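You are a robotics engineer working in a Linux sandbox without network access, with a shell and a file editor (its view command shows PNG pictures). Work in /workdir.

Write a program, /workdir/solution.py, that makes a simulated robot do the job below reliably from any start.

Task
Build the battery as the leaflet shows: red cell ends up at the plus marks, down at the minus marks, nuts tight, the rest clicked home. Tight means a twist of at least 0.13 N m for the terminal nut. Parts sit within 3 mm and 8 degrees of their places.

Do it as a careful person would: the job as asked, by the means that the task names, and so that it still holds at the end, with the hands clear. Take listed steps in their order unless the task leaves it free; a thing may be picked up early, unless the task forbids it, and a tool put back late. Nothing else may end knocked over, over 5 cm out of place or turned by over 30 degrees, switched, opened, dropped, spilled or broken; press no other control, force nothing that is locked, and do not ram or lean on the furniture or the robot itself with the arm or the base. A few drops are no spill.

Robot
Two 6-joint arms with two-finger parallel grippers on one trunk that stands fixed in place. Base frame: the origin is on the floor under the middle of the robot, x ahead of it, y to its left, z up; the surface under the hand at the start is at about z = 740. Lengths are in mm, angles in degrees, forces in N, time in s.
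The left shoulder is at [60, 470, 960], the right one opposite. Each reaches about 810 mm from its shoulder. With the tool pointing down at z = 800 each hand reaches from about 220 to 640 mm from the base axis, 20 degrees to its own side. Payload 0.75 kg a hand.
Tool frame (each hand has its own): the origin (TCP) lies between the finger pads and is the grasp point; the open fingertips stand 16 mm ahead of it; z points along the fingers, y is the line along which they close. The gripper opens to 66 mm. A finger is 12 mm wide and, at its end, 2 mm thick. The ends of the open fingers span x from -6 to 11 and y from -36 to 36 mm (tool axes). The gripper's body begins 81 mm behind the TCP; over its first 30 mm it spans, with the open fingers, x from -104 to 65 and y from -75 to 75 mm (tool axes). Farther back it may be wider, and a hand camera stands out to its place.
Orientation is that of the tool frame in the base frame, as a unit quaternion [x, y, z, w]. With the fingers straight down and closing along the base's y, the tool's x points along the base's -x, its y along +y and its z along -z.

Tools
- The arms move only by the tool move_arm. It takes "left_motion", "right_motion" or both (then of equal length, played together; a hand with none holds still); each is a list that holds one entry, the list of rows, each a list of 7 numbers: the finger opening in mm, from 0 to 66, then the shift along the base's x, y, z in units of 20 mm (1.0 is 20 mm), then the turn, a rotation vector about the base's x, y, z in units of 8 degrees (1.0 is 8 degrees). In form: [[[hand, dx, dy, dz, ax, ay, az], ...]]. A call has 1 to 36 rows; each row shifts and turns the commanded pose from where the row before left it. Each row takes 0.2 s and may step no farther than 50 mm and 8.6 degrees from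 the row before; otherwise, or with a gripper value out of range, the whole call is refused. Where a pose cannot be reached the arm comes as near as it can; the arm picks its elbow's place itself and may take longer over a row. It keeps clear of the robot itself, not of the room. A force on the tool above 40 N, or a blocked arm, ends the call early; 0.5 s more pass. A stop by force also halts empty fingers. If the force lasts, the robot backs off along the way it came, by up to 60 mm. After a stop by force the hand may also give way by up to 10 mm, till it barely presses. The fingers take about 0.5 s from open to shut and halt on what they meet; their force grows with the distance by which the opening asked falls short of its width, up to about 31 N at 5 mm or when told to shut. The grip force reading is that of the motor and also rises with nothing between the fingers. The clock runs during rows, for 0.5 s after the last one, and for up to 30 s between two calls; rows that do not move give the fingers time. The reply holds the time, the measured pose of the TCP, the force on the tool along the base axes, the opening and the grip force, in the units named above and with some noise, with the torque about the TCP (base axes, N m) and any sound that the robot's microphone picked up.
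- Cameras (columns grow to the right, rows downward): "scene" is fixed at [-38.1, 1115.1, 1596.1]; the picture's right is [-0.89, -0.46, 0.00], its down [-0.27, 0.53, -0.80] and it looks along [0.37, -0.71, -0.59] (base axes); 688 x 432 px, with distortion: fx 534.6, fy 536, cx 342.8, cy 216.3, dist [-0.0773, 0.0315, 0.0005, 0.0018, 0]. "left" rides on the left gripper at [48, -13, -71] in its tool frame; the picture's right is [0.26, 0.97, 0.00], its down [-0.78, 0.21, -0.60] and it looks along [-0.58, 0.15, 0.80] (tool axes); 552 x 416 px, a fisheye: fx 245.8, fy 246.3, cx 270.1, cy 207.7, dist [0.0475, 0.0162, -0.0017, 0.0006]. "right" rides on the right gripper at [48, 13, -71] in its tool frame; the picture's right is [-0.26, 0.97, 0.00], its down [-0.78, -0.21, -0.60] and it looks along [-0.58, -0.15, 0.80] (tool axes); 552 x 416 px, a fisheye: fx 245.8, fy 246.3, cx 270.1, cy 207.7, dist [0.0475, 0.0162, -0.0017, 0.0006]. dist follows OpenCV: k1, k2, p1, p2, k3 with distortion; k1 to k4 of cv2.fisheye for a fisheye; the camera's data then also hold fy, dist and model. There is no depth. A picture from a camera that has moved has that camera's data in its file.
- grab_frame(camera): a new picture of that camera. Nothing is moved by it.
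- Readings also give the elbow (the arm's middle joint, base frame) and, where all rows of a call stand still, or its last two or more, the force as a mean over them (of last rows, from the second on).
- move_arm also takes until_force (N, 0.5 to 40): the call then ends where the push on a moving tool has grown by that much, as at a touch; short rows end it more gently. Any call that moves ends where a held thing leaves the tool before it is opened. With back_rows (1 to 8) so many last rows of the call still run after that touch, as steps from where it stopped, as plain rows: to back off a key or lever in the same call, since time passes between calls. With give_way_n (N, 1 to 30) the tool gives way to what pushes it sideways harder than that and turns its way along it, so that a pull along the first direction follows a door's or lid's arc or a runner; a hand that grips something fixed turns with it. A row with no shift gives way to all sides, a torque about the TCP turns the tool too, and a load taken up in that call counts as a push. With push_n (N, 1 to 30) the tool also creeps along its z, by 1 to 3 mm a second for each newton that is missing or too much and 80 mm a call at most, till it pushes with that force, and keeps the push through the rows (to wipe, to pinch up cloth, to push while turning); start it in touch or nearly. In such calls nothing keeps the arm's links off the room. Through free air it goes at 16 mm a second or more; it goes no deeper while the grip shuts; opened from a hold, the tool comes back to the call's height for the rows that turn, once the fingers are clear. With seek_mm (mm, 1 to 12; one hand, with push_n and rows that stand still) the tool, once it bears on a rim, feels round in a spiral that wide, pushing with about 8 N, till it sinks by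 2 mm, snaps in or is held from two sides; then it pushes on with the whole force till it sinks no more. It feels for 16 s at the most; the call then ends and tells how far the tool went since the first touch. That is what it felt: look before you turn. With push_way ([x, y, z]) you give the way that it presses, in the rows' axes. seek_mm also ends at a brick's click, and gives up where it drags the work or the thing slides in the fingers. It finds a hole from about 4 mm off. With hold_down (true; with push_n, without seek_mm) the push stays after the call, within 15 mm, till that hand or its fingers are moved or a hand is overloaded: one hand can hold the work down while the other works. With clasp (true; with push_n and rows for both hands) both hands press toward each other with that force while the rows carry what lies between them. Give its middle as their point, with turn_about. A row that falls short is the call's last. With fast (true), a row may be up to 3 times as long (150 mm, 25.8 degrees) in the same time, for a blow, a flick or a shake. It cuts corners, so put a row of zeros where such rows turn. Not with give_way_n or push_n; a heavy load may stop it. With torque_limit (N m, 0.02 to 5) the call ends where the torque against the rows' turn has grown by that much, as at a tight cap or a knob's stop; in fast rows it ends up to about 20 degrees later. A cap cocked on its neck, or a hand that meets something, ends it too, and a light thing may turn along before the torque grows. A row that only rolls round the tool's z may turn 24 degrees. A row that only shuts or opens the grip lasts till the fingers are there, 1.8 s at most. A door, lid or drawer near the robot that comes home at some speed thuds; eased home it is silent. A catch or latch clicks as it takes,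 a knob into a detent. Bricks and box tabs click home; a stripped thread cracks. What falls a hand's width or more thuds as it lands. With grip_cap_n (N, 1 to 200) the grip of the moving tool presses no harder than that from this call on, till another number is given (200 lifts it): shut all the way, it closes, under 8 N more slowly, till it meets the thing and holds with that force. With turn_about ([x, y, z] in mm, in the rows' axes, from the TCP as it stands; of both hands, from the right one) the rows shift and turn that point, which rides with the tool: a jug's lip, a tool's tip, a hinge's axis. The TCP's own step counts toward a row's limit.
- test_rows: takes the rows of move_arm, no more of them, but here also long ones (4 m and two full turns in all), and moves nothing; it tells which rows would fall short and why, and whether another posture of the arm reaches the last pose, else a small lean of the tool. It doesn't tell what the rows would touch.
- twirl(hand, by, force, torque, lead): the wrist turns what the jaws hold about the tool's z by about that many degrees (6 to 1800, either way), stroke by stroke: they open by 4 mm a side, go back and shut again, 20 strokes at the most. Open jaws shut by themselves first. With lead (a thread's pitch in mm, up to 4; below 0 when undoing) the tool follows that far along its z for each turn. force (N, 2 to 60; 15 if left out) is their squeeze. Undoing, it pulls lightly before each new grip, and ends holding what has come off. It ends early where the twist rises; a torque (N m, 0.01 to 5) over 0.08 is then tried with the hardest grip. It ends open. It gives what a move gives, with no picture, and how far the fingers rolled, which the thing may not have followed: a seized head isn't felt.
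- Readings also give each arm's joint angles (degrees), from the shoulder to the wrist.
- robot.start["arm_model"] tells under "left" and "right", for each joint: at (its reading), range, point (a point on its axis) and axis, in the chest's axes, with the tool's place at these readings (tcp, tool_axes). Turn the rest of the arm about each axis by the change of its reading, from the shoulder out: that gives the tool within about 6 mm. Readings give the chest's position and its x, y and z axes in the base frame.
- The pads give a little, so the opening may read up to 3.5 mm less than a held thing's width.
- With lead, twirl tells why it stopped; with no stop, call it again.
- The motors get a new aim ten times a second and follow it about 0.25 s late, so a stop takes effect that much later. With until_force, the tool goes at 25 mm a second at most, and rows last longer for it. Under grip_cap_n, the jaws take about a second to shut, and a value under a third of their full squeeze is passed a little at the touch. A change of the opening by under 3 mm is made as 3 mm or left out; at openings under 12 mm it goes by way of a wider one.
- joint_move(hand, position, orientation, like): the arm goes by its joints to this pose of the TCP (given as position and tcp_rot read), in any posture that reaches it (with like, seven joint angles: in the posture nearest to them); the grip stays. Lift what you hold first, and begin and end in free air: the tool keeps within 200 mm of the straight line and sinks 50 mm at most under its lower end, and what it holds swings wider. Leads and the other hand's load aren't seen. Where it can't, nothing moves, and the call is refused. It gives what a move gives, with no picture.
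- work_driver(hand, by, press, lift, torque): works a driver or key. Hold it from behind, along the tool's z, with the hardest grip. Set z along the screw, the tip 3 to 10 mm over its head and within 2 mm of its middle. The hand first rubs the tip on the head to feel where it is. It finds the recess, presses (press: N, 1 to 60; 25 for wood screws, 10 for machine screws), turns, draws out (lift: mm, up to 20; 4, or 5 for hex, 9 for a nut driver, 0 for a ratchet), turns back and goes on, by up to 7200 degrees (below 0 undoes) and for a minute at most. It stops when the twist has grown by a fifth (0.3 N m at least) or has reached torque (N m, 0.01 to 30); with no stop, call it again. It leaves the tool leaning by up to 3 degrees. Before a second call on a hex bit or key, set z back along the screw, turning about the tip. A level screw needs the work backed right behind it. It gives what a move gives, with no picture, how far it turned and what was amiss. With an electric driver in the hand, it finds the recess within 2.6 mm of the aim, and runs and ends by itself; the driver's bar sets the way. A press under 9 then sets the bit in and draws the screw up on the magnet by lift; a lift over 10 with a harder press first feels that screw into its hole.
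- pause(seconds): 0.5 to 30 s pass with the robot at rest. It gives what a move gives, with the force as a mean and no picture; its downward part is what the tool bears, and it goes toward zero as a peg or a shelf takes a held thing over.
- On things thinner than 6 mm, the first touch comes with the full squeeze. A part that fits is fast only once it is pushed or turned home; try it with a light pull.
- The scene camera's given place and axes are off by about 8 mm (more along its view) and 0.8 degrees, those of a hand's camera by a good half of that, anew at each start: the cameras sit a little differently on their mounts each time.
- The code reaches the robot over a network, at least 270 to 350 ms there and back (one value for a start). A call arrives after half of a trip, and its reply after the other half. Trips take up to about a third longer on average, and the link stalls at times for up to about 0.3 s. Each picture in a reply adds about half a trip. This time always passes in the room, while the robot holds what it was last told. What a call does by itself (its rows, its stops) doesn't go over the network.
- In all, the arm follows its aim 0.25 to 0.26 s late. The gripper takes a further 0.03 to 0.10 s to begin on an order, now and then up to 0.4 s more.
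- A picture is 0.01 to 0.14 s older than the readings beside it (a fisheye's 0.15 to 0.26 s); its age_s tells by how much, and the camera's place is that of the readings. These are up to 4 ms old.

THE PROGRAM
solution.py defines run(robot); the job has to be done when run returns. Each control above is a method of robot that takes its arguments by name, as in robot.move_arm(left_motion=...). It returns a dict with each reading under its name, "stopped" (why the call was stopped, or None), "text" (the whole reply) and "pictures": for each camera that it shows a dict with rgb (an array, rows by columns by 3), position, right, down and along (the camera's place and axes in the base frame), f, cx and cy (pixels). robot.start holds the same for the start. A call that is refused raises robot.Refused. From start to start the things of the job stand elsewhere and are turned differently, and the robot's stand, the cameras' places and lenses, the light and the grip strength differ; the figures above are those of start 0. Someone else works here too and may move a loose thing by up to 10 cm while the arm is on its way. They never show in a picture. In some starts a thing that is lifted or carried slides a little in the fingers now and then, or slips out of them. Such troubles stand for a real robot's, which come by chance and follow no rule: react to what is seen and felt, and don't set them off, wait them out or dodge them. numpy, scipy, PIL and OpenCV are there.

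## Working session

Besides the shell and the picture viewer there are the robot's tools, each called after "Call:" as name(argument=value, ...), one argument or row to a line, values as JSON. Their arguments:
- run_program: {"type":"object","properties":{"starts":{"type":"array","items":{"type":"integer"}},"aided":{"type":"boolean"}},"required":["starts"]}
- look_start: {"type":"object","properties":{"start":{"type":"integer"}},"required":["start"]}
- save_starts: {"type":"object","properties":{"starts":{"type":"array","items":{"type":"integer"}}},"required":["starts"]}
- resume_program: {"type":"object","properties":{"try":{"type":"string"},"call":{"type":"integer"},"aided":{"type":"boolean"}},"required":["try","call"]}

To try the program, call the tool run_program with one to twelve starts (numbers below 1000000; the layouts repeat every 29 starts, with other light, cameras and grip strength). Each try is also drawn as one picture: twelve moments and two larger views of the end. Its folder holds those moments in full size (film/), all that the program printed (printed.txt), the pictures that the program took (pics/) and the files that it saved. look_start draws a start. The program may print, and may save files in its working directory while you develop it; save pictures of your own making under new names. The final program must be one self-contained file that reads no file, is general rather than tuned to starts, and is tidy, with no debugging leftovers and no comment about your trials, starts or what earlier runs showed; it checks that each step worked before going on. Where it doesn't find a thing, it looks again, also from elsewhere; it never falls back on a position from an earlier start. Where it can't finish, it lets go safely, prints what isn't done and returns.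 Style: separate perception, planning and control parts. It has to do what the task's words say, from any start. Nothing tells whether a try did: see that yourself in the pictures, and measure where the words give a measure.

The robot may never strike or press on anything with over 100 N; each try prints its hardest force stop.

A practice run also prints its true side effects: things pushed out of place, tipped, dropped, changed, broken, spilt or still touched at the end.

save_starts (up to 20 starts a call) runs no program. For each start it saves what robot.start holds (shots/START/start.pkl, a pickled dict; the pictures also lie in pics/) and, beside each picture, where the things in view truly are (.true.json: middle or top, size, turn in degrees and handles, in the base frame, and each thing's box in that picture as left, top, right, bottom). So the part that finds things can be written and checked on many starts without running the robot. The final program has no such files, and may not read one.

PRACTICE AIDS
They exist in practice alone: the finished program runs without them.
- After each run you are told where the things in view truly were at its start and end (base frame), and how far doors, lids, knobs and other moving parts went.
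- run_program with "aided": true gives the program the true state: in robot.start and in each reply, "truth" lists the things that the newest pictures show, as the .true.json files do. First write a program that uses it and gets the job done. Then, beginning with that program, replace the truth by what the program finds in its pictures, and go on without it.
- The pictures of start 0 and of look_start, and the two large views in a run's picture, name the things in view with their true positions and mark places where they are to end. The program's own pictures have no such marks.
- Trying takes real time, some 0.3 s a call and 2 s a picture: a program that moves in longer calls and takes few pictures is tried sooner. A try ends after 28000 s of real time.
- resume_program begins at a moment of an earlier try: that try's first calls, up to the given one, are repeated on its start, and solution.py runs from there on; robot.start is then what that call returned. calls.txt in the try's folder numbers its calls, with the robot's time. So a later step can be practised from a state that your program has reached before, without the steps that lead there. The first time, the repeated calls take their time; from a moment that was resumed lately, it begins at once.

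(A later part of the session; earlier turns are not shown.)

Call:
run_program(
  starts=[82,85,86,58,59,60,61,64,65,66,67,69],
  aided=true,
)

```text
start 82: the program ran to its end; ended at 1970 s after 943 calls; force stops 0; side effects: none; picture: runs/044_start82/film.png
truly, at the start (base frame, mm): battery housing middle [380.0, 28.0, 786.0], turned 0.0 degrees; battery cell middle [285.0, 292.0, 775.0], turned -121.0 degrees; battery cell middle [332.0, 286.0, 775.0], turned -47.0 degrees; battery cell middle [369.0, 126.0, 775.0], turned 21.0 degrees; battery cell middle [452.0, 94.0, 775.0], turned 134.0 degrees; battery cell middle [545.0, 359.0, 779.0], turned -91.0 degrees; battery cell middle [615.0, 357.0, 775.0], turned 62.0 degrees; battery cell middle [543.0, 259.0, 779.0], turned -91.0 degrees; battery cell middle [509.0, 71.0, 775.0], turned 0.0 degrees; cell spacer middle [646.0, 87.0, 746.0], turned -82.0 degrees; copper contact disc middle [517.0, -36.0, 746.0], turned 111.0 degrees; copper contact disc middle [731.0, -292.0, 746.0], turned 62.0 degrees; terminal nut middle [412.0, -164.0, 747.0], turned -123.0 degrees; terminal nut middle [396.0, -286.0, 747.0], turned -74.0 degrees; battery cover middle [640.0, -226.0, 755.0], turned -89.0 degrees; balance board middle [538.0, -320.0, 762.0], turned -95.0 degrees
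truly, at the end (base frame, mm): battery housing middle [323.0, -12.0, 786.0], turned -41.0 degrees; battery cell middle [316.0, 11.0, 779.0], turned -162.0 degrees; battery cell middle [278.0, 11.0, 779.0], turned 141.0 degrees; battery cell middle [299.0, -8.0, 779.0], turned -95.0 degrees; battery cell middle [259.0, 27.0, 779.0], turned 153.0 degrees; battery cell middle [318.0, -24.0, 779.0], turned -159.0 degrees; battery cell middle [335.0, -6.0, 779.0], turned -57.0 degrees; battery cell middle [295.0, 30.0, 779.0], turned 95.0 degrees; battery cell middle [275.0, 46.0, 779.0], turned -41.0 degrees; cell spacer middle [297.0, 11.0, 810.0], turned -41.0 degrees; copper contact disc middle [277.0, 29.0, 819.0], turned 56.0 degrees; copper contact disc middle [318.0, -6.0, 819.0], turned -158.0 degrees; terminal nut middle [317.0, -7.0, 832.0], turned -129.0 degrees; battery cover middle [297.0, 11.0, 827.0], turned -40.0 degrees; balance board middle [367.0, -50.0, 787.0], turned -41.0 degrees; blade fuse middle [352.0, -36.0, 789.0], turned -40.0 degrees

start 85: the program ran to its end; ended at 2376 s after 1133 calls; force stops 0; side effects: none; picture: runs/044_start85/film.png
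truly, at the start (base frame, mm): battery housing middle [595.0, 161.0, 786.0], turned -131.0 degrees; battery cell middle [342.0, 448.0, 775.0], turned -135.0 degrees; battery cell middle [307.0, 300.0, 775.0], turned -172.0 degrees; battery cell middle [444.0, 350.0, 779.0], turned -90.0 degrees; battery cell middle [373.0, 294.0, 775.0], turned -164.0 degrees; battery cell middle [650.0, 344.0, 775.0], turned -83.0 degrees; battery cell middle [496.0, 400.0, 779.0], turned -90.0 degrees; battery cell middle [496.0, 350.0, 779.0], turned -90.0 degrees; battery cell middle [496.0, 300.0, 779.0], turned -90.0 degrees; cell spacer middle [406.0, 71.0, 746.0], turned -92.0 degrees; copper contact disc middle [428.0, 212.0, 746.0], turned -70.0 degrees; copper contact disc middle [634.0, -193.0, 746.0], turned -105.0 degrees; terminal nut middle [403.0, -47.0, 747.0], turned -151.0 degrees; terminal nut middle [379.0, -110.0, 747.0], turned 51.0 degrees; battery cover middle [653.0, -70.0, 755.0], turned 97.0 degrees; balance board middle [512.0, -197.0, 762.0], turned -94.0 degrees
truly, at the end (base frame, mm): battery housing middle [284.0, -27.0, 786.0], turned -83.0 degrees; battery cell middle [298.0, -30.0, 779.0], turned 60.0 degrees; cell spacer middle [281.0, 8.0, 810.0], turned -83.0 degrees; battery cover middle [281.0, 8.0, 827.0], turned 97.0 degrees; balance board middle [292.0, -84.0, 787.0], turned 98.0 degrees; blade fuse middle [290.0, -63.0, 789.0], turned -85.0 degrees; socket cap middle [295.0, -105.0, 792.0], turned 97.0 degrees; cell holder middle [469.0, 375.0, 749.0], turned -90.0 degrees; spacer rest middle [590.0, 355.0, 746.0], turned -90.0 degrees; fittings holder middle [489.0, -128.0, 750.0], turned -94.0 degrees

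start 86: the program ran to its end; ended at 2428 s after 1186 calls; force stops 0; side effects: none; picture: runs/044_start86/film.png
truly, at the start (base frame, mm): battery housing middle [418.0, 76.0, 786.0], turned -164.0 degrees; battery cell middle [417.0, 387.0, 775.0], turned 30.0 degrees; battery cell middle [444.0, 300.0, 779.0], turned -90.0 degrees; battery cell middle [351.0, 174.0, 775.0], turned -25.0 degrees; battery cell middle [444.0, 200.0, 779.0], turned -90.0 degrees; battery cell middle [496.0, 350.0, 779.0], turned -90.0 degrees; battery cell middle [496.0, 300.0, 779.0], turned -90.0 degrees; battery cell middle [496.0, 250.0, 779.0], turned -90.0 degrees; battery cell middle [557.0, 145.0, 775.0], turned -153.0 degrees; cell spacer middle [601.0, 446.0, 746.0], turned 17.0 degrees; copper contact disc middle [662.0, -404.0, 746.0], turned 38.0 degrees; copper contact disc middle [723.0, -280.0, 746.0], turned 112.0 degrees; terminal nut middle [362.0, -147.0, 747.0], turned 63.0 degrees; terminal nut middle [515.0, -157.0, 761.0], turned -159.0 degrees; battery cover middle [252.0, -160.0, 755.0], turned 99.0 degrees; balance board middle [507.0, -298.0, 762.0], turned -110.0 degrees
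truly, at the end (base frame, mm): battery housing middle [318.0, 7.0, 786.0], turned 37.0 degrees; battery cell middle [265.0, -48.0, 779.0], turned 6.0 degrees; battery cell middle [286.0, -33.0, 779.0], turned 111.0 degrees; battery cell middle [308.0, -15.0, 779.0], turned 154.0 degrees; battery cell middle [250.0, -27.0, 779.0], turned 107.0 degrees; battery cell middle [329.0, 0.0, 779.0], turned -2.0 degrees; cell spacer middle [290.0, -14.0, 810.0], turned -143.0 degrees; battery cover middle [290.0, -14.0, 827.0], turned 37.0 degrees; balance board middle [364.0, 43.0, 787.0], turned -143.0 degrees; blade fuse middle [347.0, 30.0, 789.0], turned 38.0 degrees; socket cap middle [380.0, 55.0, 792.0], turned -143.0 degrees; cell holder middle [468.0, 275.0, 749.0], turned -89.0 degrees; fittings holder middle [502.0, -226.0, 750.0], turned -110.0 degrees; spacer rest middle [590.0, 255.0, 746.0], turned -90.0 degrees

start 58: the program ran to its end; ended at 2091 s after 959 calls; force stops 0; side effects: none; picture: runs/044_start58/film.png
truly, at the start (base frame, mm): battery housing middle [363.0, 224.0, 786.0], turned 1.0 degrees; battery cell middle [334.0, 442.0, 775.0], turned -61.0 degrees; battery cell middle [444.0, 400.0, 779.0], turned -90.0 degrees; battery cell middle [444.0, 350.0, 779.0], turned -90.0 degrees; battery cell middle [340.0, 360.0, 775.0], turned 100.0 degrees; battery cell middle [505.0, 535.0, 775.0], turned 25.0 degrees; battery cell middle [496.0, 400.0, 779.0], turned -90.0 degrees; battery cell middle [496.0, 350.0, 779.0], turned -90.0 degrees; battery cell middle [557.0, 213.0, 775.0], turned -99.0 degrees; cell spacer middle [638.0, 341.0, 759.0], turned 91.0 degrees; copper contact disc middle [399.0,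 109.0, 746.0], turned -145.0 degrees; copper contact disc middle [622.0, -243.0, 746.0], turned -76.0 degrees; terminal nut middle [353.0, -29.0, 747.0], turned -117.0 degrees; terminal nut middle [376.0, -106.0, 747.0], turned 106.0 degrees; battery cover middle [583.0, 112.0, 755.0], turned 22.0 degrees; balance board middle [571.0, -166.0, 762.0], turned -106.0 degrees
truly, at the end (base frame, mm): battery housing middle [272.0, -36.0, 786.0], turned -82.0 degrees; battery cell middle [274.0, 39.0, 779.0], turned 172.0 degrees; battery cell middle [260.0, -43.0, 779.0], turned 150.0 degrees; battery cell middle [285.0, -39.0, 779.0], turned -66.0 degrees; battery cell middle [249.0, 35.0, 779.0], turned -136.0 degrees; cell spacer middle [267.0, -2.0, 810.0], turned 98.0 degrees; battery cover middle [268.0, -2.0, 827.0], turned -82.0 degrees; balance board middle [280.0, -94.0, 787.0], turned 97.0 degrees; blade fuse middle [277.0, -73.0, 789.0], turned -82.0 degrees; socket cap middle [283.0, -115.0, 792.0], turned 97.0 degrees; cell holder middle [469.0, 375.0, 749.0], turned -90.0 degrees; spacer rest middle [608.0, 339.0, 746.0], turned -92.0 degrees

start 59: the program ran to its end; ended at 2133 s after 1034 calls; force stops 0; side effects: none; picture: runs/044_start59/film.png
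truly, at the start (base frame, mm): battery housing middle [603.0, 108.0, 786.0], turned 166.0 degrees; battery cell middle [384.0, 372.0, 775.0], turned 158.0 degrees; battery cell middle [402.0, 317.0, 775.0], turned 171.0 degrees; battery cell middle [431.0, 192.0, 775.0], turned 84.0 degrees; battery cell middle [512.0, 208.0, 775.0], turned -25.0 degrees; battery cell middle [713.0, 290.0, 775.0], turned -20.0 degrees; battery cell middle [554.0, 369.0, 779.0], turned -90.0 degrees; battery cell middle [553.0, 319.0, 779.0], turned -90.0 degrees; battery cell middle [613.0, 203.0, 775.0], turned 36.0 degrees; cell spacer middle [401.0, 40.0, 746.0], turned 133.0 degrees; copper contact disc middle [711.0, -343.0, 746.0], turned -127.0 degrees; copper contact disc middle [512.0, -15.0, 746.0], turned 142.0 degrees; terminal nut middle [414.0, -90.0, 747.0], turned 159.0 degrees; terminal nut middle [434.0, -138.0, 747.0], turned -30.0 degrees; battery cover middle [655.0, -87.0, 755.0], turned 54.0 degrees; balance board middle [550.0, -257.0, 762.0], turned -90.0 degrees
truly, at the end (base frame, mm): battery housing middle [285.0, -26.0, 786.0], turned -79.0 degrees; battery cell middle [273.0, -33.0, 779.0], turned -82.0 degrees; battery cell middle [288.0, 25.0, 779.0], turned 110.0 degrees; battery cell middle [268.0, -8.0, 779.0], turned 46.0 degrees; battery cell middle [283.0, 50.0, 779.0], turned -121.0 degrees; battery cell middle [298.0, -28.0, 779.0], turned -149.0 degrees; battery cell middle [263.0, 20.0, 779.0], turned 162.0 degrees; battery cell middle [293.0, -3.0, 779.0], turned -49.0 degrees; battery cell middle [258.0, 45.0, 779.0], turned 6.0 degrees; cell spacer middle [278.0, 9.0, 810.0], turned 101.0 degrees; copper contact disc middle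 [283.0, -18.0, 819.0], turned 30.0 degrees; copper contact disc middle [272.0, 35.0, 819.0], turned 84.0 degrees; terminal nut middle [272.0, 35.0, 832.0], turned -155.0 degrees; terminal nut middle [283.0, -18.0, 832.0], turned -34.0 degrees; battery cover middle [280.0, 9.0, 827.0], turned 101.0 degrees; balance board middle [296.0, -83.0, 787.0], turned -79.0 degrees

start 60: the program ran to its end; ended at 2304 s after 1048 calls; force stops 0; side effects: none; picture: runs/044_start60/film.png
truly, at the start (base frame, mm): battery housing middle [583.0, -94.0, 786.0], turned -170.0 degrees; battery cell middle [356.0, 335.0, 775.0], turned 32.0 degrees; battery cell middle [415.0, 245.0, 779.0], turned -85.0 degrees; battery cell middle [419.0, 195.0, 779.0], turned -85.0 degrees; battery cell middle [423.0, 145.0, 779.0], turned -85.0 degrees; battery cell middle [684.0, 342.0, 775.0], turned 36.0 degrees; battery cell middle [500.0, 286.0, 775.0], turned 20.0 degrees; battery cell middle [460.0, 88.0, 775.0], turned -177.0 degrees; battery cell middle [475.0, 149.0, 779.0], turned -85.0 degrees; cell spacer middle [395.0, -59.0, 746.0], turned 85.0 degrees; copper contact disc middle [305.0, -208.0, 746.0], turned -178.0 degrees; copper contact disc middle [310.0, -351.0, 746.0], turned -169.0 degrees; terminal nut middle [435.0, -236.0, 761.0], turned -95.0 degrees; terminal nut middle [396.0, -271.0, 750.0], turned 91.0 degrees; battery cover middle [660.0, -387.0, 755.0], turned 66.0 degrees; balance board middle [482.0, -378.0, 762.0], turned -95.0 degrees
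truly, at the end (base frame, mm): battery housing middle [284.0, -29.0, 786.0], turned -80.0 degrees; battery cell middle [272.0, -35.0, 779.0], turned 39.0 degrees; battery cell middle [283.0, 47.0, 779.0], turned 176.0 degrees; battery cell middle [293.0, -6.0, 779.0], turned 163.0 degrees; battery cell middle [297.0, -31.0, 779.0], turned 155.0 degrees; battery cell middle [258.0, 43.0, 779.0], turned -16.0 degrees; battery cell middle [287.0, 22.0, 779.0], turned -172.0 degrees; cell spacer middle [278.0, 6.0, 811.0], turned 100.0 degrees; battery cover middle [285.0, 7.0, 829.0], turned 100.0 degrees; balance board middle [482.0, -378.0, 762.0], turned -95.0 degrees; blade fuse middle [611.0, -211.0, 744.0], turned -11.0 degrees; socket cap middle [555.0, -396.0, 748.0], turned -157.0 degrees; fittings holder middle [461.0, -308.0, 750.0], turned -95.0 degrees; cell holder middle [442.0, 222.0, 749.0], turned -86.0 degrees; spacer rest middle [590.0, 205.0, 746.0], turned -90.0 degrees

start 61: the program ran to its end; ended at 2062 s after 974 calls; force stops 0; side effects: none; picture: runs/044_start61/film.png
truly, at the start (base frame, mm): battery housing middle [500.0, -34.0, 786.0], turned -169.0 degrees; battery cell middle [469.0, 332.0, 775.0], turned -33.0 degrees; battery cell middle [444.0, 200.0, 779.0], turned -90.0 degrees; battery cell middle [298.0, 147.0, 775.0], turned -68.0 degrees; battery cell middle [298.0, 69.0, 775.0], turned 0.0 degrees; battery cell middle [414.0, 312.0, 775.0], turned 169.0 degrees; battery cell middle [559.0, 277.0, 775.0], turned 61.0 degrees; battery cell middle [496.0, 150.0, 779.0], turned -90.0 degrees; battery cell middle [496.0, 100.0, 779.0], turned -90.0 degrees; cell spacer middle [704.0, 239.0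, 746.0], turned -158.0 degrees; copper contact disc middle [343.0, -232.0, 746.0], turned 13.0 degrees; copper contact disc middle [568.0, -187.0, 746.0], turned 141.0 degrees; terminal nut middle [427.0, -155.0, 747.0], turned -179.0 degrees; terminal nut middle [364.0, -303.0, 747.0], turned -20.0 degrees; battery cover middle [702.0, -494.0, 755.0], turned 45.0 degrees; balance board middle [508.0, -382.0, 762.0], turned -95.0 degrees
truly, at the end (base frame, mm): battery housing middle [322.0, -38.0, 786.0], turned -31.0 degrees; battery cell middle [320.0, -51.0, 779.0], turned 153.0 degrees; battery cell middle [273.0, -23.0, 779.0], turned -166.0 degrees; battery cell middle [264.0, 11.0, 779.0], turned -84.0 degrees; battery cell middle [252.0, -11.0, 779.0], turned 44.0 degrees; battery cell middle [286.0, -2.0, 779.0], turned 162.0 degrees; battery cell middle [333.0, -30.0, 779.0], turned -45.0 degrees; battery cell middle [311.0, -16.0, 779.0], turned -136.0 degrees; battery cell middle [298.0, -38.0, 779.0], turned -62.0 degrees; cell spacer middle [292.0, -20.0, 810.0], turned 149.0 degrees; copper contact disc middle [268.0, -6.0, 819.0], turned -129.0 degrees; terminal nut middle [315.0, -33.0, 832.0], turned 178.0 degrees; terminal nut middle [269.0, -6.0, 832.0], turned -12.0 degrees; battery cover middle [292.0, -20.0, 827.0], turned -30.0 degrees; balance board middle [372.0, -67.0, 787.0], turned -31.0 degrees; blade fuse middle [354.0, -56.0, 789.0], turned -31.0 degrees

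start 64: the program ran to its end; ended at 2331 s after 1104 calls; force stops 0; side effects: none; picture: runs/044_start64/film.png
truly, at the start (base frame, mm): battery housing middle [580.0, 41.0, 786.0], turned 28.0 degrees; battery cell middle [376.0, 341.0, 775.0], turned -14.0 degrees; battery cell middle [294.0, 258.0, 775.0], turned -83.0 degrees; battery cell middle [382.0, 132.0, 775.0], turned 11.0 degrees; battery cell middle [444.0, 200.0, 779.0], turned -90.0 degrees; battery cell middle [507.0, 444.0, 775.0], turned -136.0 degrees; battery cell middle [496.0, 300.0, 779.0], turned -90.0 degrees; battery cell middle [496.0, 250.0, 779.0], turned -90.0 degrees; battery cell middle [496.0, 200.0, 779.0], turned -90.0 degrees; cell spacer middle [598.0, 235.0, 757.0], turned -170.0 degrees; copper contact disc middle [520.0, -167.0, 754.0], turned -164.0 degrees; copper contact disc middle [604.0, -137.0, 746.0], turned -166.0 degrees; terminal nut middle [382.0, -78.0, 747.0], turned 82.0 degrees; terminal nut middle [343.0, -237.0, 747.0], turned -135.0 degrees; battery cover middle [732.0, -303.0, 755.0], turned 149.0 degrees; balance board middle [487.0, -342.0, 762.0], turned -107.0 degrees
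truly, at the end (base frame, mm): battery housing middle [284.0, -37.0, 786.0], turned -66.0 degrees; battery cell middle [265.0, -23.0, 779.0], turned -37.0 degrees; battery cell middle [243.0, 26.0, 779.0], turned -89.0 degrees; battery cell middle [298.0, -36.0, 779.0], turned 118.0 degrees; battery cell middle [276.0, 13.0, 779.0], turned 23.0 degrees; battery cell middle [266.0, 36.0, 779.0], turned 98.0 degrees; battery cell middle [288.0, -13.0, 779.0], turned -157.0 degrees; battery cell middle [274.0, -46.0, 779.0], turned 82.0 degrees; cell spacer middle [271.0, -5.0, 810.0], turned 114.0 degrees; copper contact disc middle [259.0, 19.0, 819.0], turned -95.0 degrees; terminal nut middle [259.0, 20.0, 832.0], turned 107.0 degrees; terminal nut middle [281.0, -30.0, 832.0], turned -136.0 degrees; battery cover middle [271.0, -5.0, 827.0], turned -66.0 degrees; balance board middle [308.0, -90.0, 787.0], turned -66.0 degrees; blade fuse middle [300.0, -71.0, 790.0], turned -67.0 degrees; socket cap middle [316.0, -109.0, 792.0], turned 115.0 degrees

start 65: the program ran to its end; ended at 2296 s after 1068 calls; force stops 0; side effects: none; picture: runs/044_start65/film.png
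truly, at the start (base frame, mm): battery housing middle [560.0, 75.0, 786.0], turned -153.0 degrees; battery cell middle [330.0, 466.0, 775.0], turned 169.0 degrees; battery cell middle [259.0, 298.0, 775.0], turned -21.0 degrees; battery cell middle [444.0, 350.0, 779.0], turned -90.0 degrees; battery cell middle [446.0, 180.0, 775.0], turned -148.0 degrees; battery cell middle [496.0, 450.0, 779.0], turned -90.0 degrees; battery cell middle [496.0, 400.0, 779.0], turned -90.0 degrees; battery cell middle [496.0, 350.0, 779.0], turned -90.0 degrees; battery cell middle [547.0, 207.0, 775.0], turned -152.0 degrees; cell spacer middle [585.0, 280.0, 759.0], turned -14.0 degrees; copper contact disc middle [567.0, -340.0, 746.0], turned -176.0 degrees; copper contact disc middle [332.0, 116.0, 746.0], turned 176.0 degrees; terminal nut middle [345.0, -81.0, 747.0], turned -58.0 degrees; terminal nut middle [381.0, -209.0, 747.0], turned 174.0 degrees; battery cover middle [593.0, -77.0, 755.0], turned 87.0 degrees; balance board middle [488.0, -218.0, 762.0], turned -90.0 degrees
truly, at the end (base frame, mm): battery housing middle [304.0, -16.0, 786.0], turned -50.0 degrees; battery cell middle [300.0, 8.0, 779.0], turned 73.0 degrees; battery cell middle [297.0, -28.0, 779.0], turned 175.0 degrees; battery cell middle [266.0, 49.0, 779.0], turned 146.0 degrees; battery cell middle [282.0, 29.0, 779.0], turned -95.0 degrees; battery cell middle [317.0, -12.0, 779.0], turned -95.0 degrees; cell spacer middle [281.0, 10.0, 810.0], turned -50.0 degrees; battery cover middle [281.0, 10.0, 827.0], turned 130.0 degrees; balance board middle [341.0, -61.0, 787.0], turned -50.0 degrees; blade fuse middle [328.0, -44.0, 789.0], turned -50.0 degrees; socket cap middle [355.0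, -77.0, 792.0], turned 130.0 degrees; cell holder middle [468.0, 375.0, 749.0], turned -90.0 degrees; spacer rest middle [580.0, 322.0, 746.0], turned -77.0 degrees; fittings holder middle [460.0, -150.0, 750.0], turned -91.0 degrees

start 66: the program ran to its end; ended at 2310 s after 1093 calls; force stops 0; side effects: none; picture: runs/044_start66/film.png
truly, at the start (base frame, mm): battery housing middle [475.0, 4.0, 786.0], turned -171.0 degrees; battery cell middle [408.0, 466.0, 775.0], turned -146.0 degrees; battery cell middle [273.0, 305.0, 775.0], turned 61.0 degrees; battery cell middle [243.0, 225.0, 775.0], turned -82.0 degrees; battery cell middle [433.0, 185.0, 779.0], turned -88.0 degrees; battery cell middle [400.0, 401.0, 775.0], turned -87.0 degrees; battery cell middle [491.0, 375.0, 775.0], turned -128.0 degrees; battery cell middle [483.0, 237.0, 779.0], turned -88.0 degrees; battery cell middle [485.0, 187.0, 779.0], turned -88.0 degrees; cell spacer middle [582.0, 121.0, 746.0], turned -79.0 degrees; copper contact disc middle [332.0, 7.0, 746.0], turned -140.0 degrees; copper contact disc middle [228.0, -149.0, 746.0], turned -59.0 degrees; terminal nut middle [441.0, -156.0, 761.0], turned -116.0 degrees; terminal nut middle [398.0, -216.0, 747.0], turned 99.0 degrees; battery cover middle [594.0, -162.0, 755.0], turned 115.0 degrees; balance board middle [500.0, -307.0, 762.0], turned -90.0 degrees
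truly, at the end (base frame, mm): battery housing middle [322.0, -18.0, 786.0], turned -44.0 degrees; battery cell middle [316.0, -30.0, 779.0], turned -166.0 degrees; battery cell middle [334.0, -12.0, 779.0], turned 129.0 degrees; battery cell middle [298.0, -13.0, 779.0], turned 94.0 degrees; cell spacer middle [297.0, 7.0, 810.0], turned -44.0 degrees; battery cover middle [298.0, 7.0, 827.0], turned 136.0 degrees; balance board middle [364.0, -58.0, 787.0], turned -44.0 degrees; blade fuse middle [349.0, -43.0, 789.0], turned -44.0 degrees; socket cap middle [379.0, -73.0, 792.0], turned 135.0 degrees; cell holder middle [455.0, 262.0, 749.0], turned -89.0 degrees; fittings holder middle [472.0, -239.0, 750.0], turned -90.0 degrees; spacer rest middle [590.0, 255.0, 746.0], turned -90.0 degrees

start 67: the program ran to its end; ended at 2601 s after 1241 calls; force stops 0; side effects: none; picture: runs/044_start67/film.png
truly, at the start (base frame, mm): battery housing middle [612.0, 57.0, 786.0], turned 66.0 degrees; battery cell middle [356.0, 300.0, 775.0], turned -104.0 degrees; battery cell middle [283.0, 140.0, 775.0], turned 79.0 degrees; battery cell middle [378.0, 211.0, 775.0], turned 37.0 degrees; battery cell middle [365.0, 158.0, 775.0], turned 127.0 degrees; battery cell middle [461.0, 416.0, 775.0], turned 152.0 degrees; battery cell middle [496.0, 300.0, 779.0], turned -90.0 degrees; battery cell middle [496.0, 250.0, 779.0], turned -90.0 degrees; battery cell middle [437.0, 147.0, 775.0], turned -74.0 degrees; cell spacer middle [602.0, 353.0, 758.0], turned -107.0 degrees; copper contact disc middle [367.0, 28.0, 746.0], turned 176.0 degrees; copper contact disc middle [456.0, -4.0, 746.0], turned 35.0 degrees; terminal nut middle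 [394.0, -57.0, 747.0], turned 12.0 degrees; terminal nut middle [361.0, -112.0, 747.0], turned -28.0 degrees; battery cover middle [648.0, -270.0, 755.0], turned -61.0 degrees; balance board middle [496.0, -338.0, 762.0], turned -96.0 degrees
truly, at the end (base frame, mm): battery housing middle [274.0, -28.0, 786.0], turned -80.0 degrees; battery cover middle [267.0, 6.0, 827.0], turned 100.0 degrees; balance board middle [284.0, -85.0, 787.0], turned -80.0 degrees; blade fuse middle [281.0, -64.0, 789.0], turned -80.0 degrees; socket cap middle [288.0, -106.0, 792.0], turned 101.0 degrees; cell holder middle [469.0, 275.0, 749.0], turned -90.0 degrees; fittings holder middle [475.0, -268.0, 750.0], turned -96.0 degrees; spacer rest middle [595.0, 285.0, 746.0], turned -89.0 degrees

start 69: the program ran to its end; ended at 2049 s after 1017 calls; force stops 0; side effects: none; picture: runs/044_start69/film.png
truly, at the start (base frame, mm): battery housing middle [562.0, 14.0, 786.0], turned 88.0 degrees; battery cell middle [326.0, 294.0, 775.0], turned -28.0 degrees; battery cell middle [294.0, 170.0, 775.0], turned 78.0 degrees; battery cell middle [444.0, 250.0, 779.0], turned -90.0 degrees; battery cell middle [325.0, 83.0, 775.0], turned 17.0 degrees; battery cell middle [496.0, 350.0, 779.0], turned -90.0 degrees; battery cell middle [496.0, 300.0, 779.0], turned -90.0 degrees; battery cell middle [496.0, 250.0, 779.0], turned -90.0 degrees; battery cell middle [531.0, 181.0, 775.0], turned -88.0 degrees; cell spacer middle [449.0, 474.0, 746.0], turned -142.0 degrees; copper contact disc middle [350.0, -14.0, 746.0], turned 30.0 degrees; copper contact disc middle [623.0, -359.0, 746.0], turned 62.0 degrees; terminal nut middle [352.0,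 -191.0, 747.0], turned -163.0 degrees; terminal nut middle [401.0, -218.0, 747.0], turned -3.0 degrees; battery cover middle [592.0, -179.0, 755.0], turned -104.0 degrees; balance board middle [500.0, -307.0, 762.0], turned -90.0 degrees
truly, at the end (base frame, mm): battery housing middle [290.0, -40.0, 786.0], turned -74.0 degrees; battery cell middle [282.0, 35.0, 779.0], turned -119.0 degrees; battery cell middle [304.0, -41.0, 779.0], turned -19.0 degrees; battery cell middle [272.0, -24.0, 779.0], turned 121.0 degrees; battery cell middle [257.0, 29.0, 779.0], turned 15.0 degrees; battery cell middle [289.0, 11.0, 779.0], turned 51.0 degrees; battery cell middle [264.0, 4.0, 779.0], turned 167.0 degrees; battery cell middle [297.0, -16.0, 779.0], turned 152.0 degrees; battery cell middle [279.0, -48.0, 779.0], turned -31.0 degrees; cell spacer middle [281.0, -6.0, 810.0], turned 105.0 degrees; copper contact disc middle [273.0, 20.0, 819.0], turned -33.0 degrees; copper contact disc middle [288.0, -32.0, 819.0], turned 122.0 degrees; terminal nut middle [273.0, 20.0, 832.0], turned 119.0 degrees; terminal nut middle [288.0, -32.0, 832.0], turned 21.0 degrees; battery cover middle [281.0, -6.0, 827.0], turned -75.0 degrees; balance board middle [307.0, -96.0, 787.0], turned -74.0 degrees
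```

```bash
cd /workdir; ls runs | tail -15; for s in 82 85 86 58 59 60 61 64 65 66 67 69; do echo "== $s"; grep -h "^!!\|RESULT\|^calls" runs/044_start$s/log.txt | cut -c1-170; done
```

```text
041_start14
042_start14
043_start14
044_start58
044_start59
044_start60
044_start61
044_start64
044_start65
044_start66
044_start67
044_start69
044_start82
044_start85
044_start86
== 82
RESULT 17 clicks 4 cpu 66
calls 943 t 1969.9 real 1617
== 85
!! #927 Trouble something is in the way at the cover | complete:222 fit:234 bring:203 fetch:193 pick:173 push:219
!! #972 Trouble something is in the way at the cover | complete:222 fit:234 bring:203 fetch:193 pick:173 push:219
RESULT 17 clicks 4 cpu 136
calls 1133 t 2375.9 real 1966
== 86
!! #180 Trouble the cell slipped out of the left hand | complete:222 fit:234 bring:203 fetch:193 pick:167 take:202 rise:44 move:34 check_load:30
!! #582 Trouble the disc is no longer where it was | complete:222 fit:234 bring:203 fetch:193 pick:167 take:196 come_over:183
!! #986 Trouble the cover slipped out of the right hand | complete:222 fit:234 bring:203 fetch:193 pick:167 take:202 rise:44 move:34 check_load:30
RESULT 17 clicks 4 cpu 71
calls 1186 t 2427.4 real 1950
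== 58
RESULT 17 clicks 4 cpu 62
calls 959 t 2090.8 real 1735
== 59
!! #888 Trouble something is in the way at the cover | complete:222 fit:234 bring:203 fetch:193 pick:167 take:198
RESULT 17 clicks 4 cpu 70
calls 1034 t 2132.8 real 1779
== 60
!! #881 Trouble the cover does not go home | complete:230 press:272
!! #887 Trouble the cover is not in its seat | complete:226
!! #917 Trouble the housing was not found | survey:73 find_housing:92
!! #949 Trouble the housing was not found | survey:73 find_housing:92
!! #980 Trouble the housing was not found | survey:73 find_housing:92
!! #1013 Trouble no cover was found | complete:222 fit:234 bring:203 fetch:197
!! #1047 Trouble no cover was found | complete:222 fit:234 bring:203 fetch:197
!! giving up a step failed again and again
RESULT 13 clicks 0 cpu 95
calls 1048 t 2303.3 real 1842
== 61
!! #478 Trouble the fingers missed the spacer | complete:222 fit:234 bring:203 fetch:193 pick:167 take:199 close_on:162
!! #490 Trouble the fingers missed the spacer | complete:222 fit:234 bring:203 fetch:193 pick:167 take:199 close_on:162
RESULT 17 clicks 4 cpu 71
calls 974 t 2061.8 real 1695
== 64
!! #257 Trouble the cell slipped out of the left hand | complete:222 fit:234 bring:203 fetch:193 pick:167 take:202 rise:44 move:34 check_load:30
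!! #424 Trouble the cell slipped out of the left hand | complete:222 fit:234 bring:203 fetch:193 pick:167 take:202 rise:44 move:34 check_load:30
!! #613 Trouble the disc is no longer where it was | complete:222 fit:234 bring:203 fetch:193 pick:167 take:196 come_over:183
!! #672 Trouble the disc has swung in the fingers | complete:222 fit:237 insert:130 aim:77 measure:71
RESULT 17 clicks 4 cpu 76
calls 1104 t 2331.1 real 1886
== 65
!! #827 Trouble the fuse is no longer where it was | complete:222 fit:234 bring:203 fetch:193 pick:173 push:215 come_over:183
!! #917 Trouble no fuse was found | complete:222 fit:234 bring:203 fetch:197
RESULT 17 clicks 4 cpu 88
calls 1068 t 2295.8 real 1787
== 66
!! #588 Trouble the disc has swung in the fingers | complete:222 fit:237 insert:131 is_caught:117 measure:71
!! #1030 Trouble the cap is no longer where it was | complete:222 fit:234 bring:203 fetch:193 pick:167 take:196 come_over:183
RESULT 17 clicks 4 cpu 80
calls 1093 t 2310.1 real 1888
== 67
!! #334 Trouble the cell slipped out of the left hand | complete:222 fit:234 bring:203 fetch:193 pick:167 take:202 rise:44 move:34 check_load:30
!! #646 Trouble no disc was found | complete:222 fit:234 bring:203 fetch:197
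!! #686 Trouble the disc is no longer where it was | complete:222 fit:234 bring:203 fetch:193 pick:167 take:196 come_over:183
!! #783 Trouble the nut has swung in the fingers | complete:222 fit:237 insert:130 aim:77 measure:71
!! #807 Trouble the nut slipped out of the left hand | complete:222 fit:234 bring:203 fetch:193 pick:167 take:202 rise:44 move:34 check_load:30
RESULT 17 clicks 4 cpu 93
calls 1241 t 2601.1 real 2007
== 69
RESULT 17 clicks 4 cpu 80
calls 1017 t 2048.9 real 1740
```

```bash
cd /workdir; grep -n "" runs/044_start60/log.txt | sed -n '/checkpoint/p' | tail -4; awk '/== checkpoint/{c++} {a[NR]=$0} END{}' runs/044_start60/log.txt; grep -n "#8[3-9][0-9]\|^!!" runs/044_start60/log.txt | cut -c1-200 | head -90; ls runs/044_start60 | head -40
```

```text
346:== checkpoint 518 disc t=995 real 742
365:== checkpoint 542 disc t=1043 real 780
443:== checkpoint 701 nut t=1430 real 1160
486:== checkpoint 811 nut t=1741 real 1473
499:  #833 held cover s199 sup 1.00 87 [279.0 5.0 857.6] err [2.0 -0.0 0.6] tilt 1/1 yaw -0.5 [0.0 0.0 0.0 0.0 0.0 0.0]
500:  #833 aim housing s199 sup 0.92 11 [285.5 -29.1 786.8] err [2.5 -0.1 0.8] tilt 0/0 yaw -0.4 [0.3 -0.6 -0.1 0.0 0.0 -0.1]
501:  #833 place [0.7 -1.6 29.9]
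502:  #836 held cover s200 sup 1.00 87 [281.0 5.6 858.9] err [2.0 0.6 0.9] tilt 0/1 yaw -0.0 [-0.0 -0.0 0.0 -0.0 0.0 -0.0]
503:  #836 aim housing s200 sup 1.00 9 [285.5 -28.9 786.8] err [2.5 0.1 0.8] tilt 0/0 yaw -0.4 [0.1 -0.6 -0.1 0.0 0.0 -0.1]
504:  #836 place [0.3 0.5 31.2]
505:  #837 lower 24.2 [1.1 0.4 24.2] F [0.8 -2.2 0.6]
506:  #838 lower 17.2 [0.2 1.0 20.0] F [-1.7 -5.9 1.2]
507:  #839 lower 13.0 [0.8 0.2 13.7] F [1.3 0.3 1.9]
508:  #840 lower 6.7 [-0.5 0.3 9.3] F [-1.9 -6.5 1.3]
509:  #841 lower 2.3 [-1.9 1.0 5.5] F [-0.8 -3.1 1.1]
510:  #842 lower -1.5 [-2.2 1.3 4.4] F [-0.1 1.5 8.3]
511:  #843 lower 1.4 [-1.8 1.1 4.1] F [-0.8 -2.4 3.7]
512:  #844 lower 1.1 [-1.3 1.2 3.9] F [-0.5 -0.2 8.8]
513:  #845 held cover s201 sup 0.99 87 [281.2 7.1 831.6] err [2.2 0.1 0.6] tilt 0/0 yaw -0.3 [-0.1 -0.0 0.0 -0.2 0.5 -0.2]
514:  #845 aim housing s201 sup 1.00 8 [285.5 -27.8 786.7] err [2.5 1.2 0.7] tilt 0/0 yaw -0.4 [-0.9 -0.4 -0.1 0.0 -0.0 -0.0]
515:  #845 place [-1.2 1.2 3.9]
516:  #846 push 9 [-1.3 1.2 3.9] [-1.8 -3.7 8.1]
517:  #847 push 15 [-1.4 1.2 3.6] [-1.7 -3.8 14.9]
518:  #848 push 20 [-1.4 1.0 3.3] [-0.3 0.1 18.8]
519:  #849 push 25 [-1.5 0.9 3.2] [0.0 1.1 23.3]
520:  #850 push 30 [-1.1 1.0 2.7] [2.0 3.6 26.8]
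521:  #854 no housing 0 0.9 17
522:  #854 no housing 30 0.9 17
523:  #854 no housing 110 0.9 17
524:  #856 no housing 0 0.7 37
525:  #856 no housing 30 0.7 37
526:  #856 no housing 110 0.7 37
527:  #858 housing right 0.75 123 [-0.6 2.1 -0.2 -0.3 0.3 -1.7] H [287.5 -27.1 -81.9] off [-0.9 0.0 -0.3 1.4 0.8 -2.8]
528:  #858 seated cover s204 sup 0.92 95 [286.6 7.9 828.7] err [2.6 0.9 -0.3] tilt 5/9 yaw -0.8 [-0.6 2.1 1.8 -4.3 0.7 1.2]
529:  #861 housing left 0.99 76 [0.8 -2.5 -0.9 -0.3 0.2 1.5] H [286.4 -26.9 -81.1] off [-1.0 0.3 -0.5 2.4 -0.9 0.5]
530:  #868 press 15 [-2.4 -0.4 2.9] [-0.1 -0.2 20.1]
531:  #869 press 20 [-3.3 -0.4 2.8] [-0.4 -1.6 23.7]
532:  #870 press 25 [-3.7 -0.3 2.7] [-0.4 -0.6 29.0]
533:  #871 press 30 [-3.6 -0.3 2.7] [0.3 -2.6 34.7]
534:  #872 press 35 [-3.7 -0.3 2.6] [-0.3 -0.5 37.8]
535:  #876 no housing 0 0.4 53
536:  #876 no housing 30 0.4 53
537:  #876 no housing 110 0.4 53
538:  #879 housing left 0.68 113 [1.2 1.9 0.4 -0.0 0.4 -0.9] H [286.8 -27.4 -81.3] off [-1.0 0.3 -0.5 2.4 -1.0 0.5]
539:  #879 seated cover s207 sup 0.24 26 [284.7 7.2 829.0] err [-0.3 0.2 -0.0] tilt 2/9 yaw -3.2 [-0.5 1.0 1.3 -1.3 -1.7 -1.3]
540:  #881 no housing 0 0.7 36
541:  #881 no housing 30 0.5 32
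542:  #881 no housing 110 0.5 32
544:!! #881 Trouble the cover does not go home | complete:230 press:272
545:  #883 no housing 0 0.7 42
546:  #883 no housing 30 0.6 34
547:  #883 no housing 110 0.6 34
548:  #885 housing left 0.76 74 [4.1 -0.1 -1.4 0.0 -0.1 0.9] H [286.6 -27.5 -81.0] off [-1.0 0.2 -0.4 2.4 -1.0 0.5]
549:  #885 seated cover s210 sup 0.26 29 [281.4 3.3 844.1] err [-3.6 -3.7 15.1] tilt 0/9 yaw -0.2 [0.0 0.0 18.6 -0.0 -0.2 0.1]
550:  #887 housing left 0.83 153 [1.5 -0.9 0.8 -0.0 -0.2 0.3] H [286.5 -27.8 -81.0] off [-1.0 0.2 -0.4 2.4 -1.0 0.5]
551:  #887 seated cover s211 sup 0.31 31 [280.3 6.1 842.6] err [-4.7 -0.9 13.6] tilt 2/9 yaw -0.8 [-0.3 0.1 15.0 -0.1 -1.3 -0.0]
553:!! #887 Trouble the cover is not in its seat | complete:226
561:!! #917 Trouble the housing was not found | survey:73 find_housing:92
569:!! #949 Trouble the housing was not found | survey:73 find_housing:92
577:!! #980 Trouble the housing was not found | survey:73 find_housing:92
584:!! #1013 Trouble no cover was found | complete:222 fit:234 bring:203 fetch:197
591:!! #1047 Trouble no cover was found | complete:222 fit:234 bring:203 fetch:197
592:!! giving up a step failed again and again
calls.txt
film
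film.png
log.txt
moves.pkl
pics
printed.txt
shots.pkl
solution.py
state_124.pkl.gz
state_156.pkl.gz
state_198.pkl.gz
state_237.pkl.gz
state_293.pkl.gz
state_354.pkl.gz
state_406.pkl.gz
state_455.pkl.gz
state_483.pkl.gz
state_518.pkl.gz
state_542.pkl.gz
state_60.pkl.gz
state_701.pkl.gz
state_811.pkl.gz
state_90.pkl.gz
```

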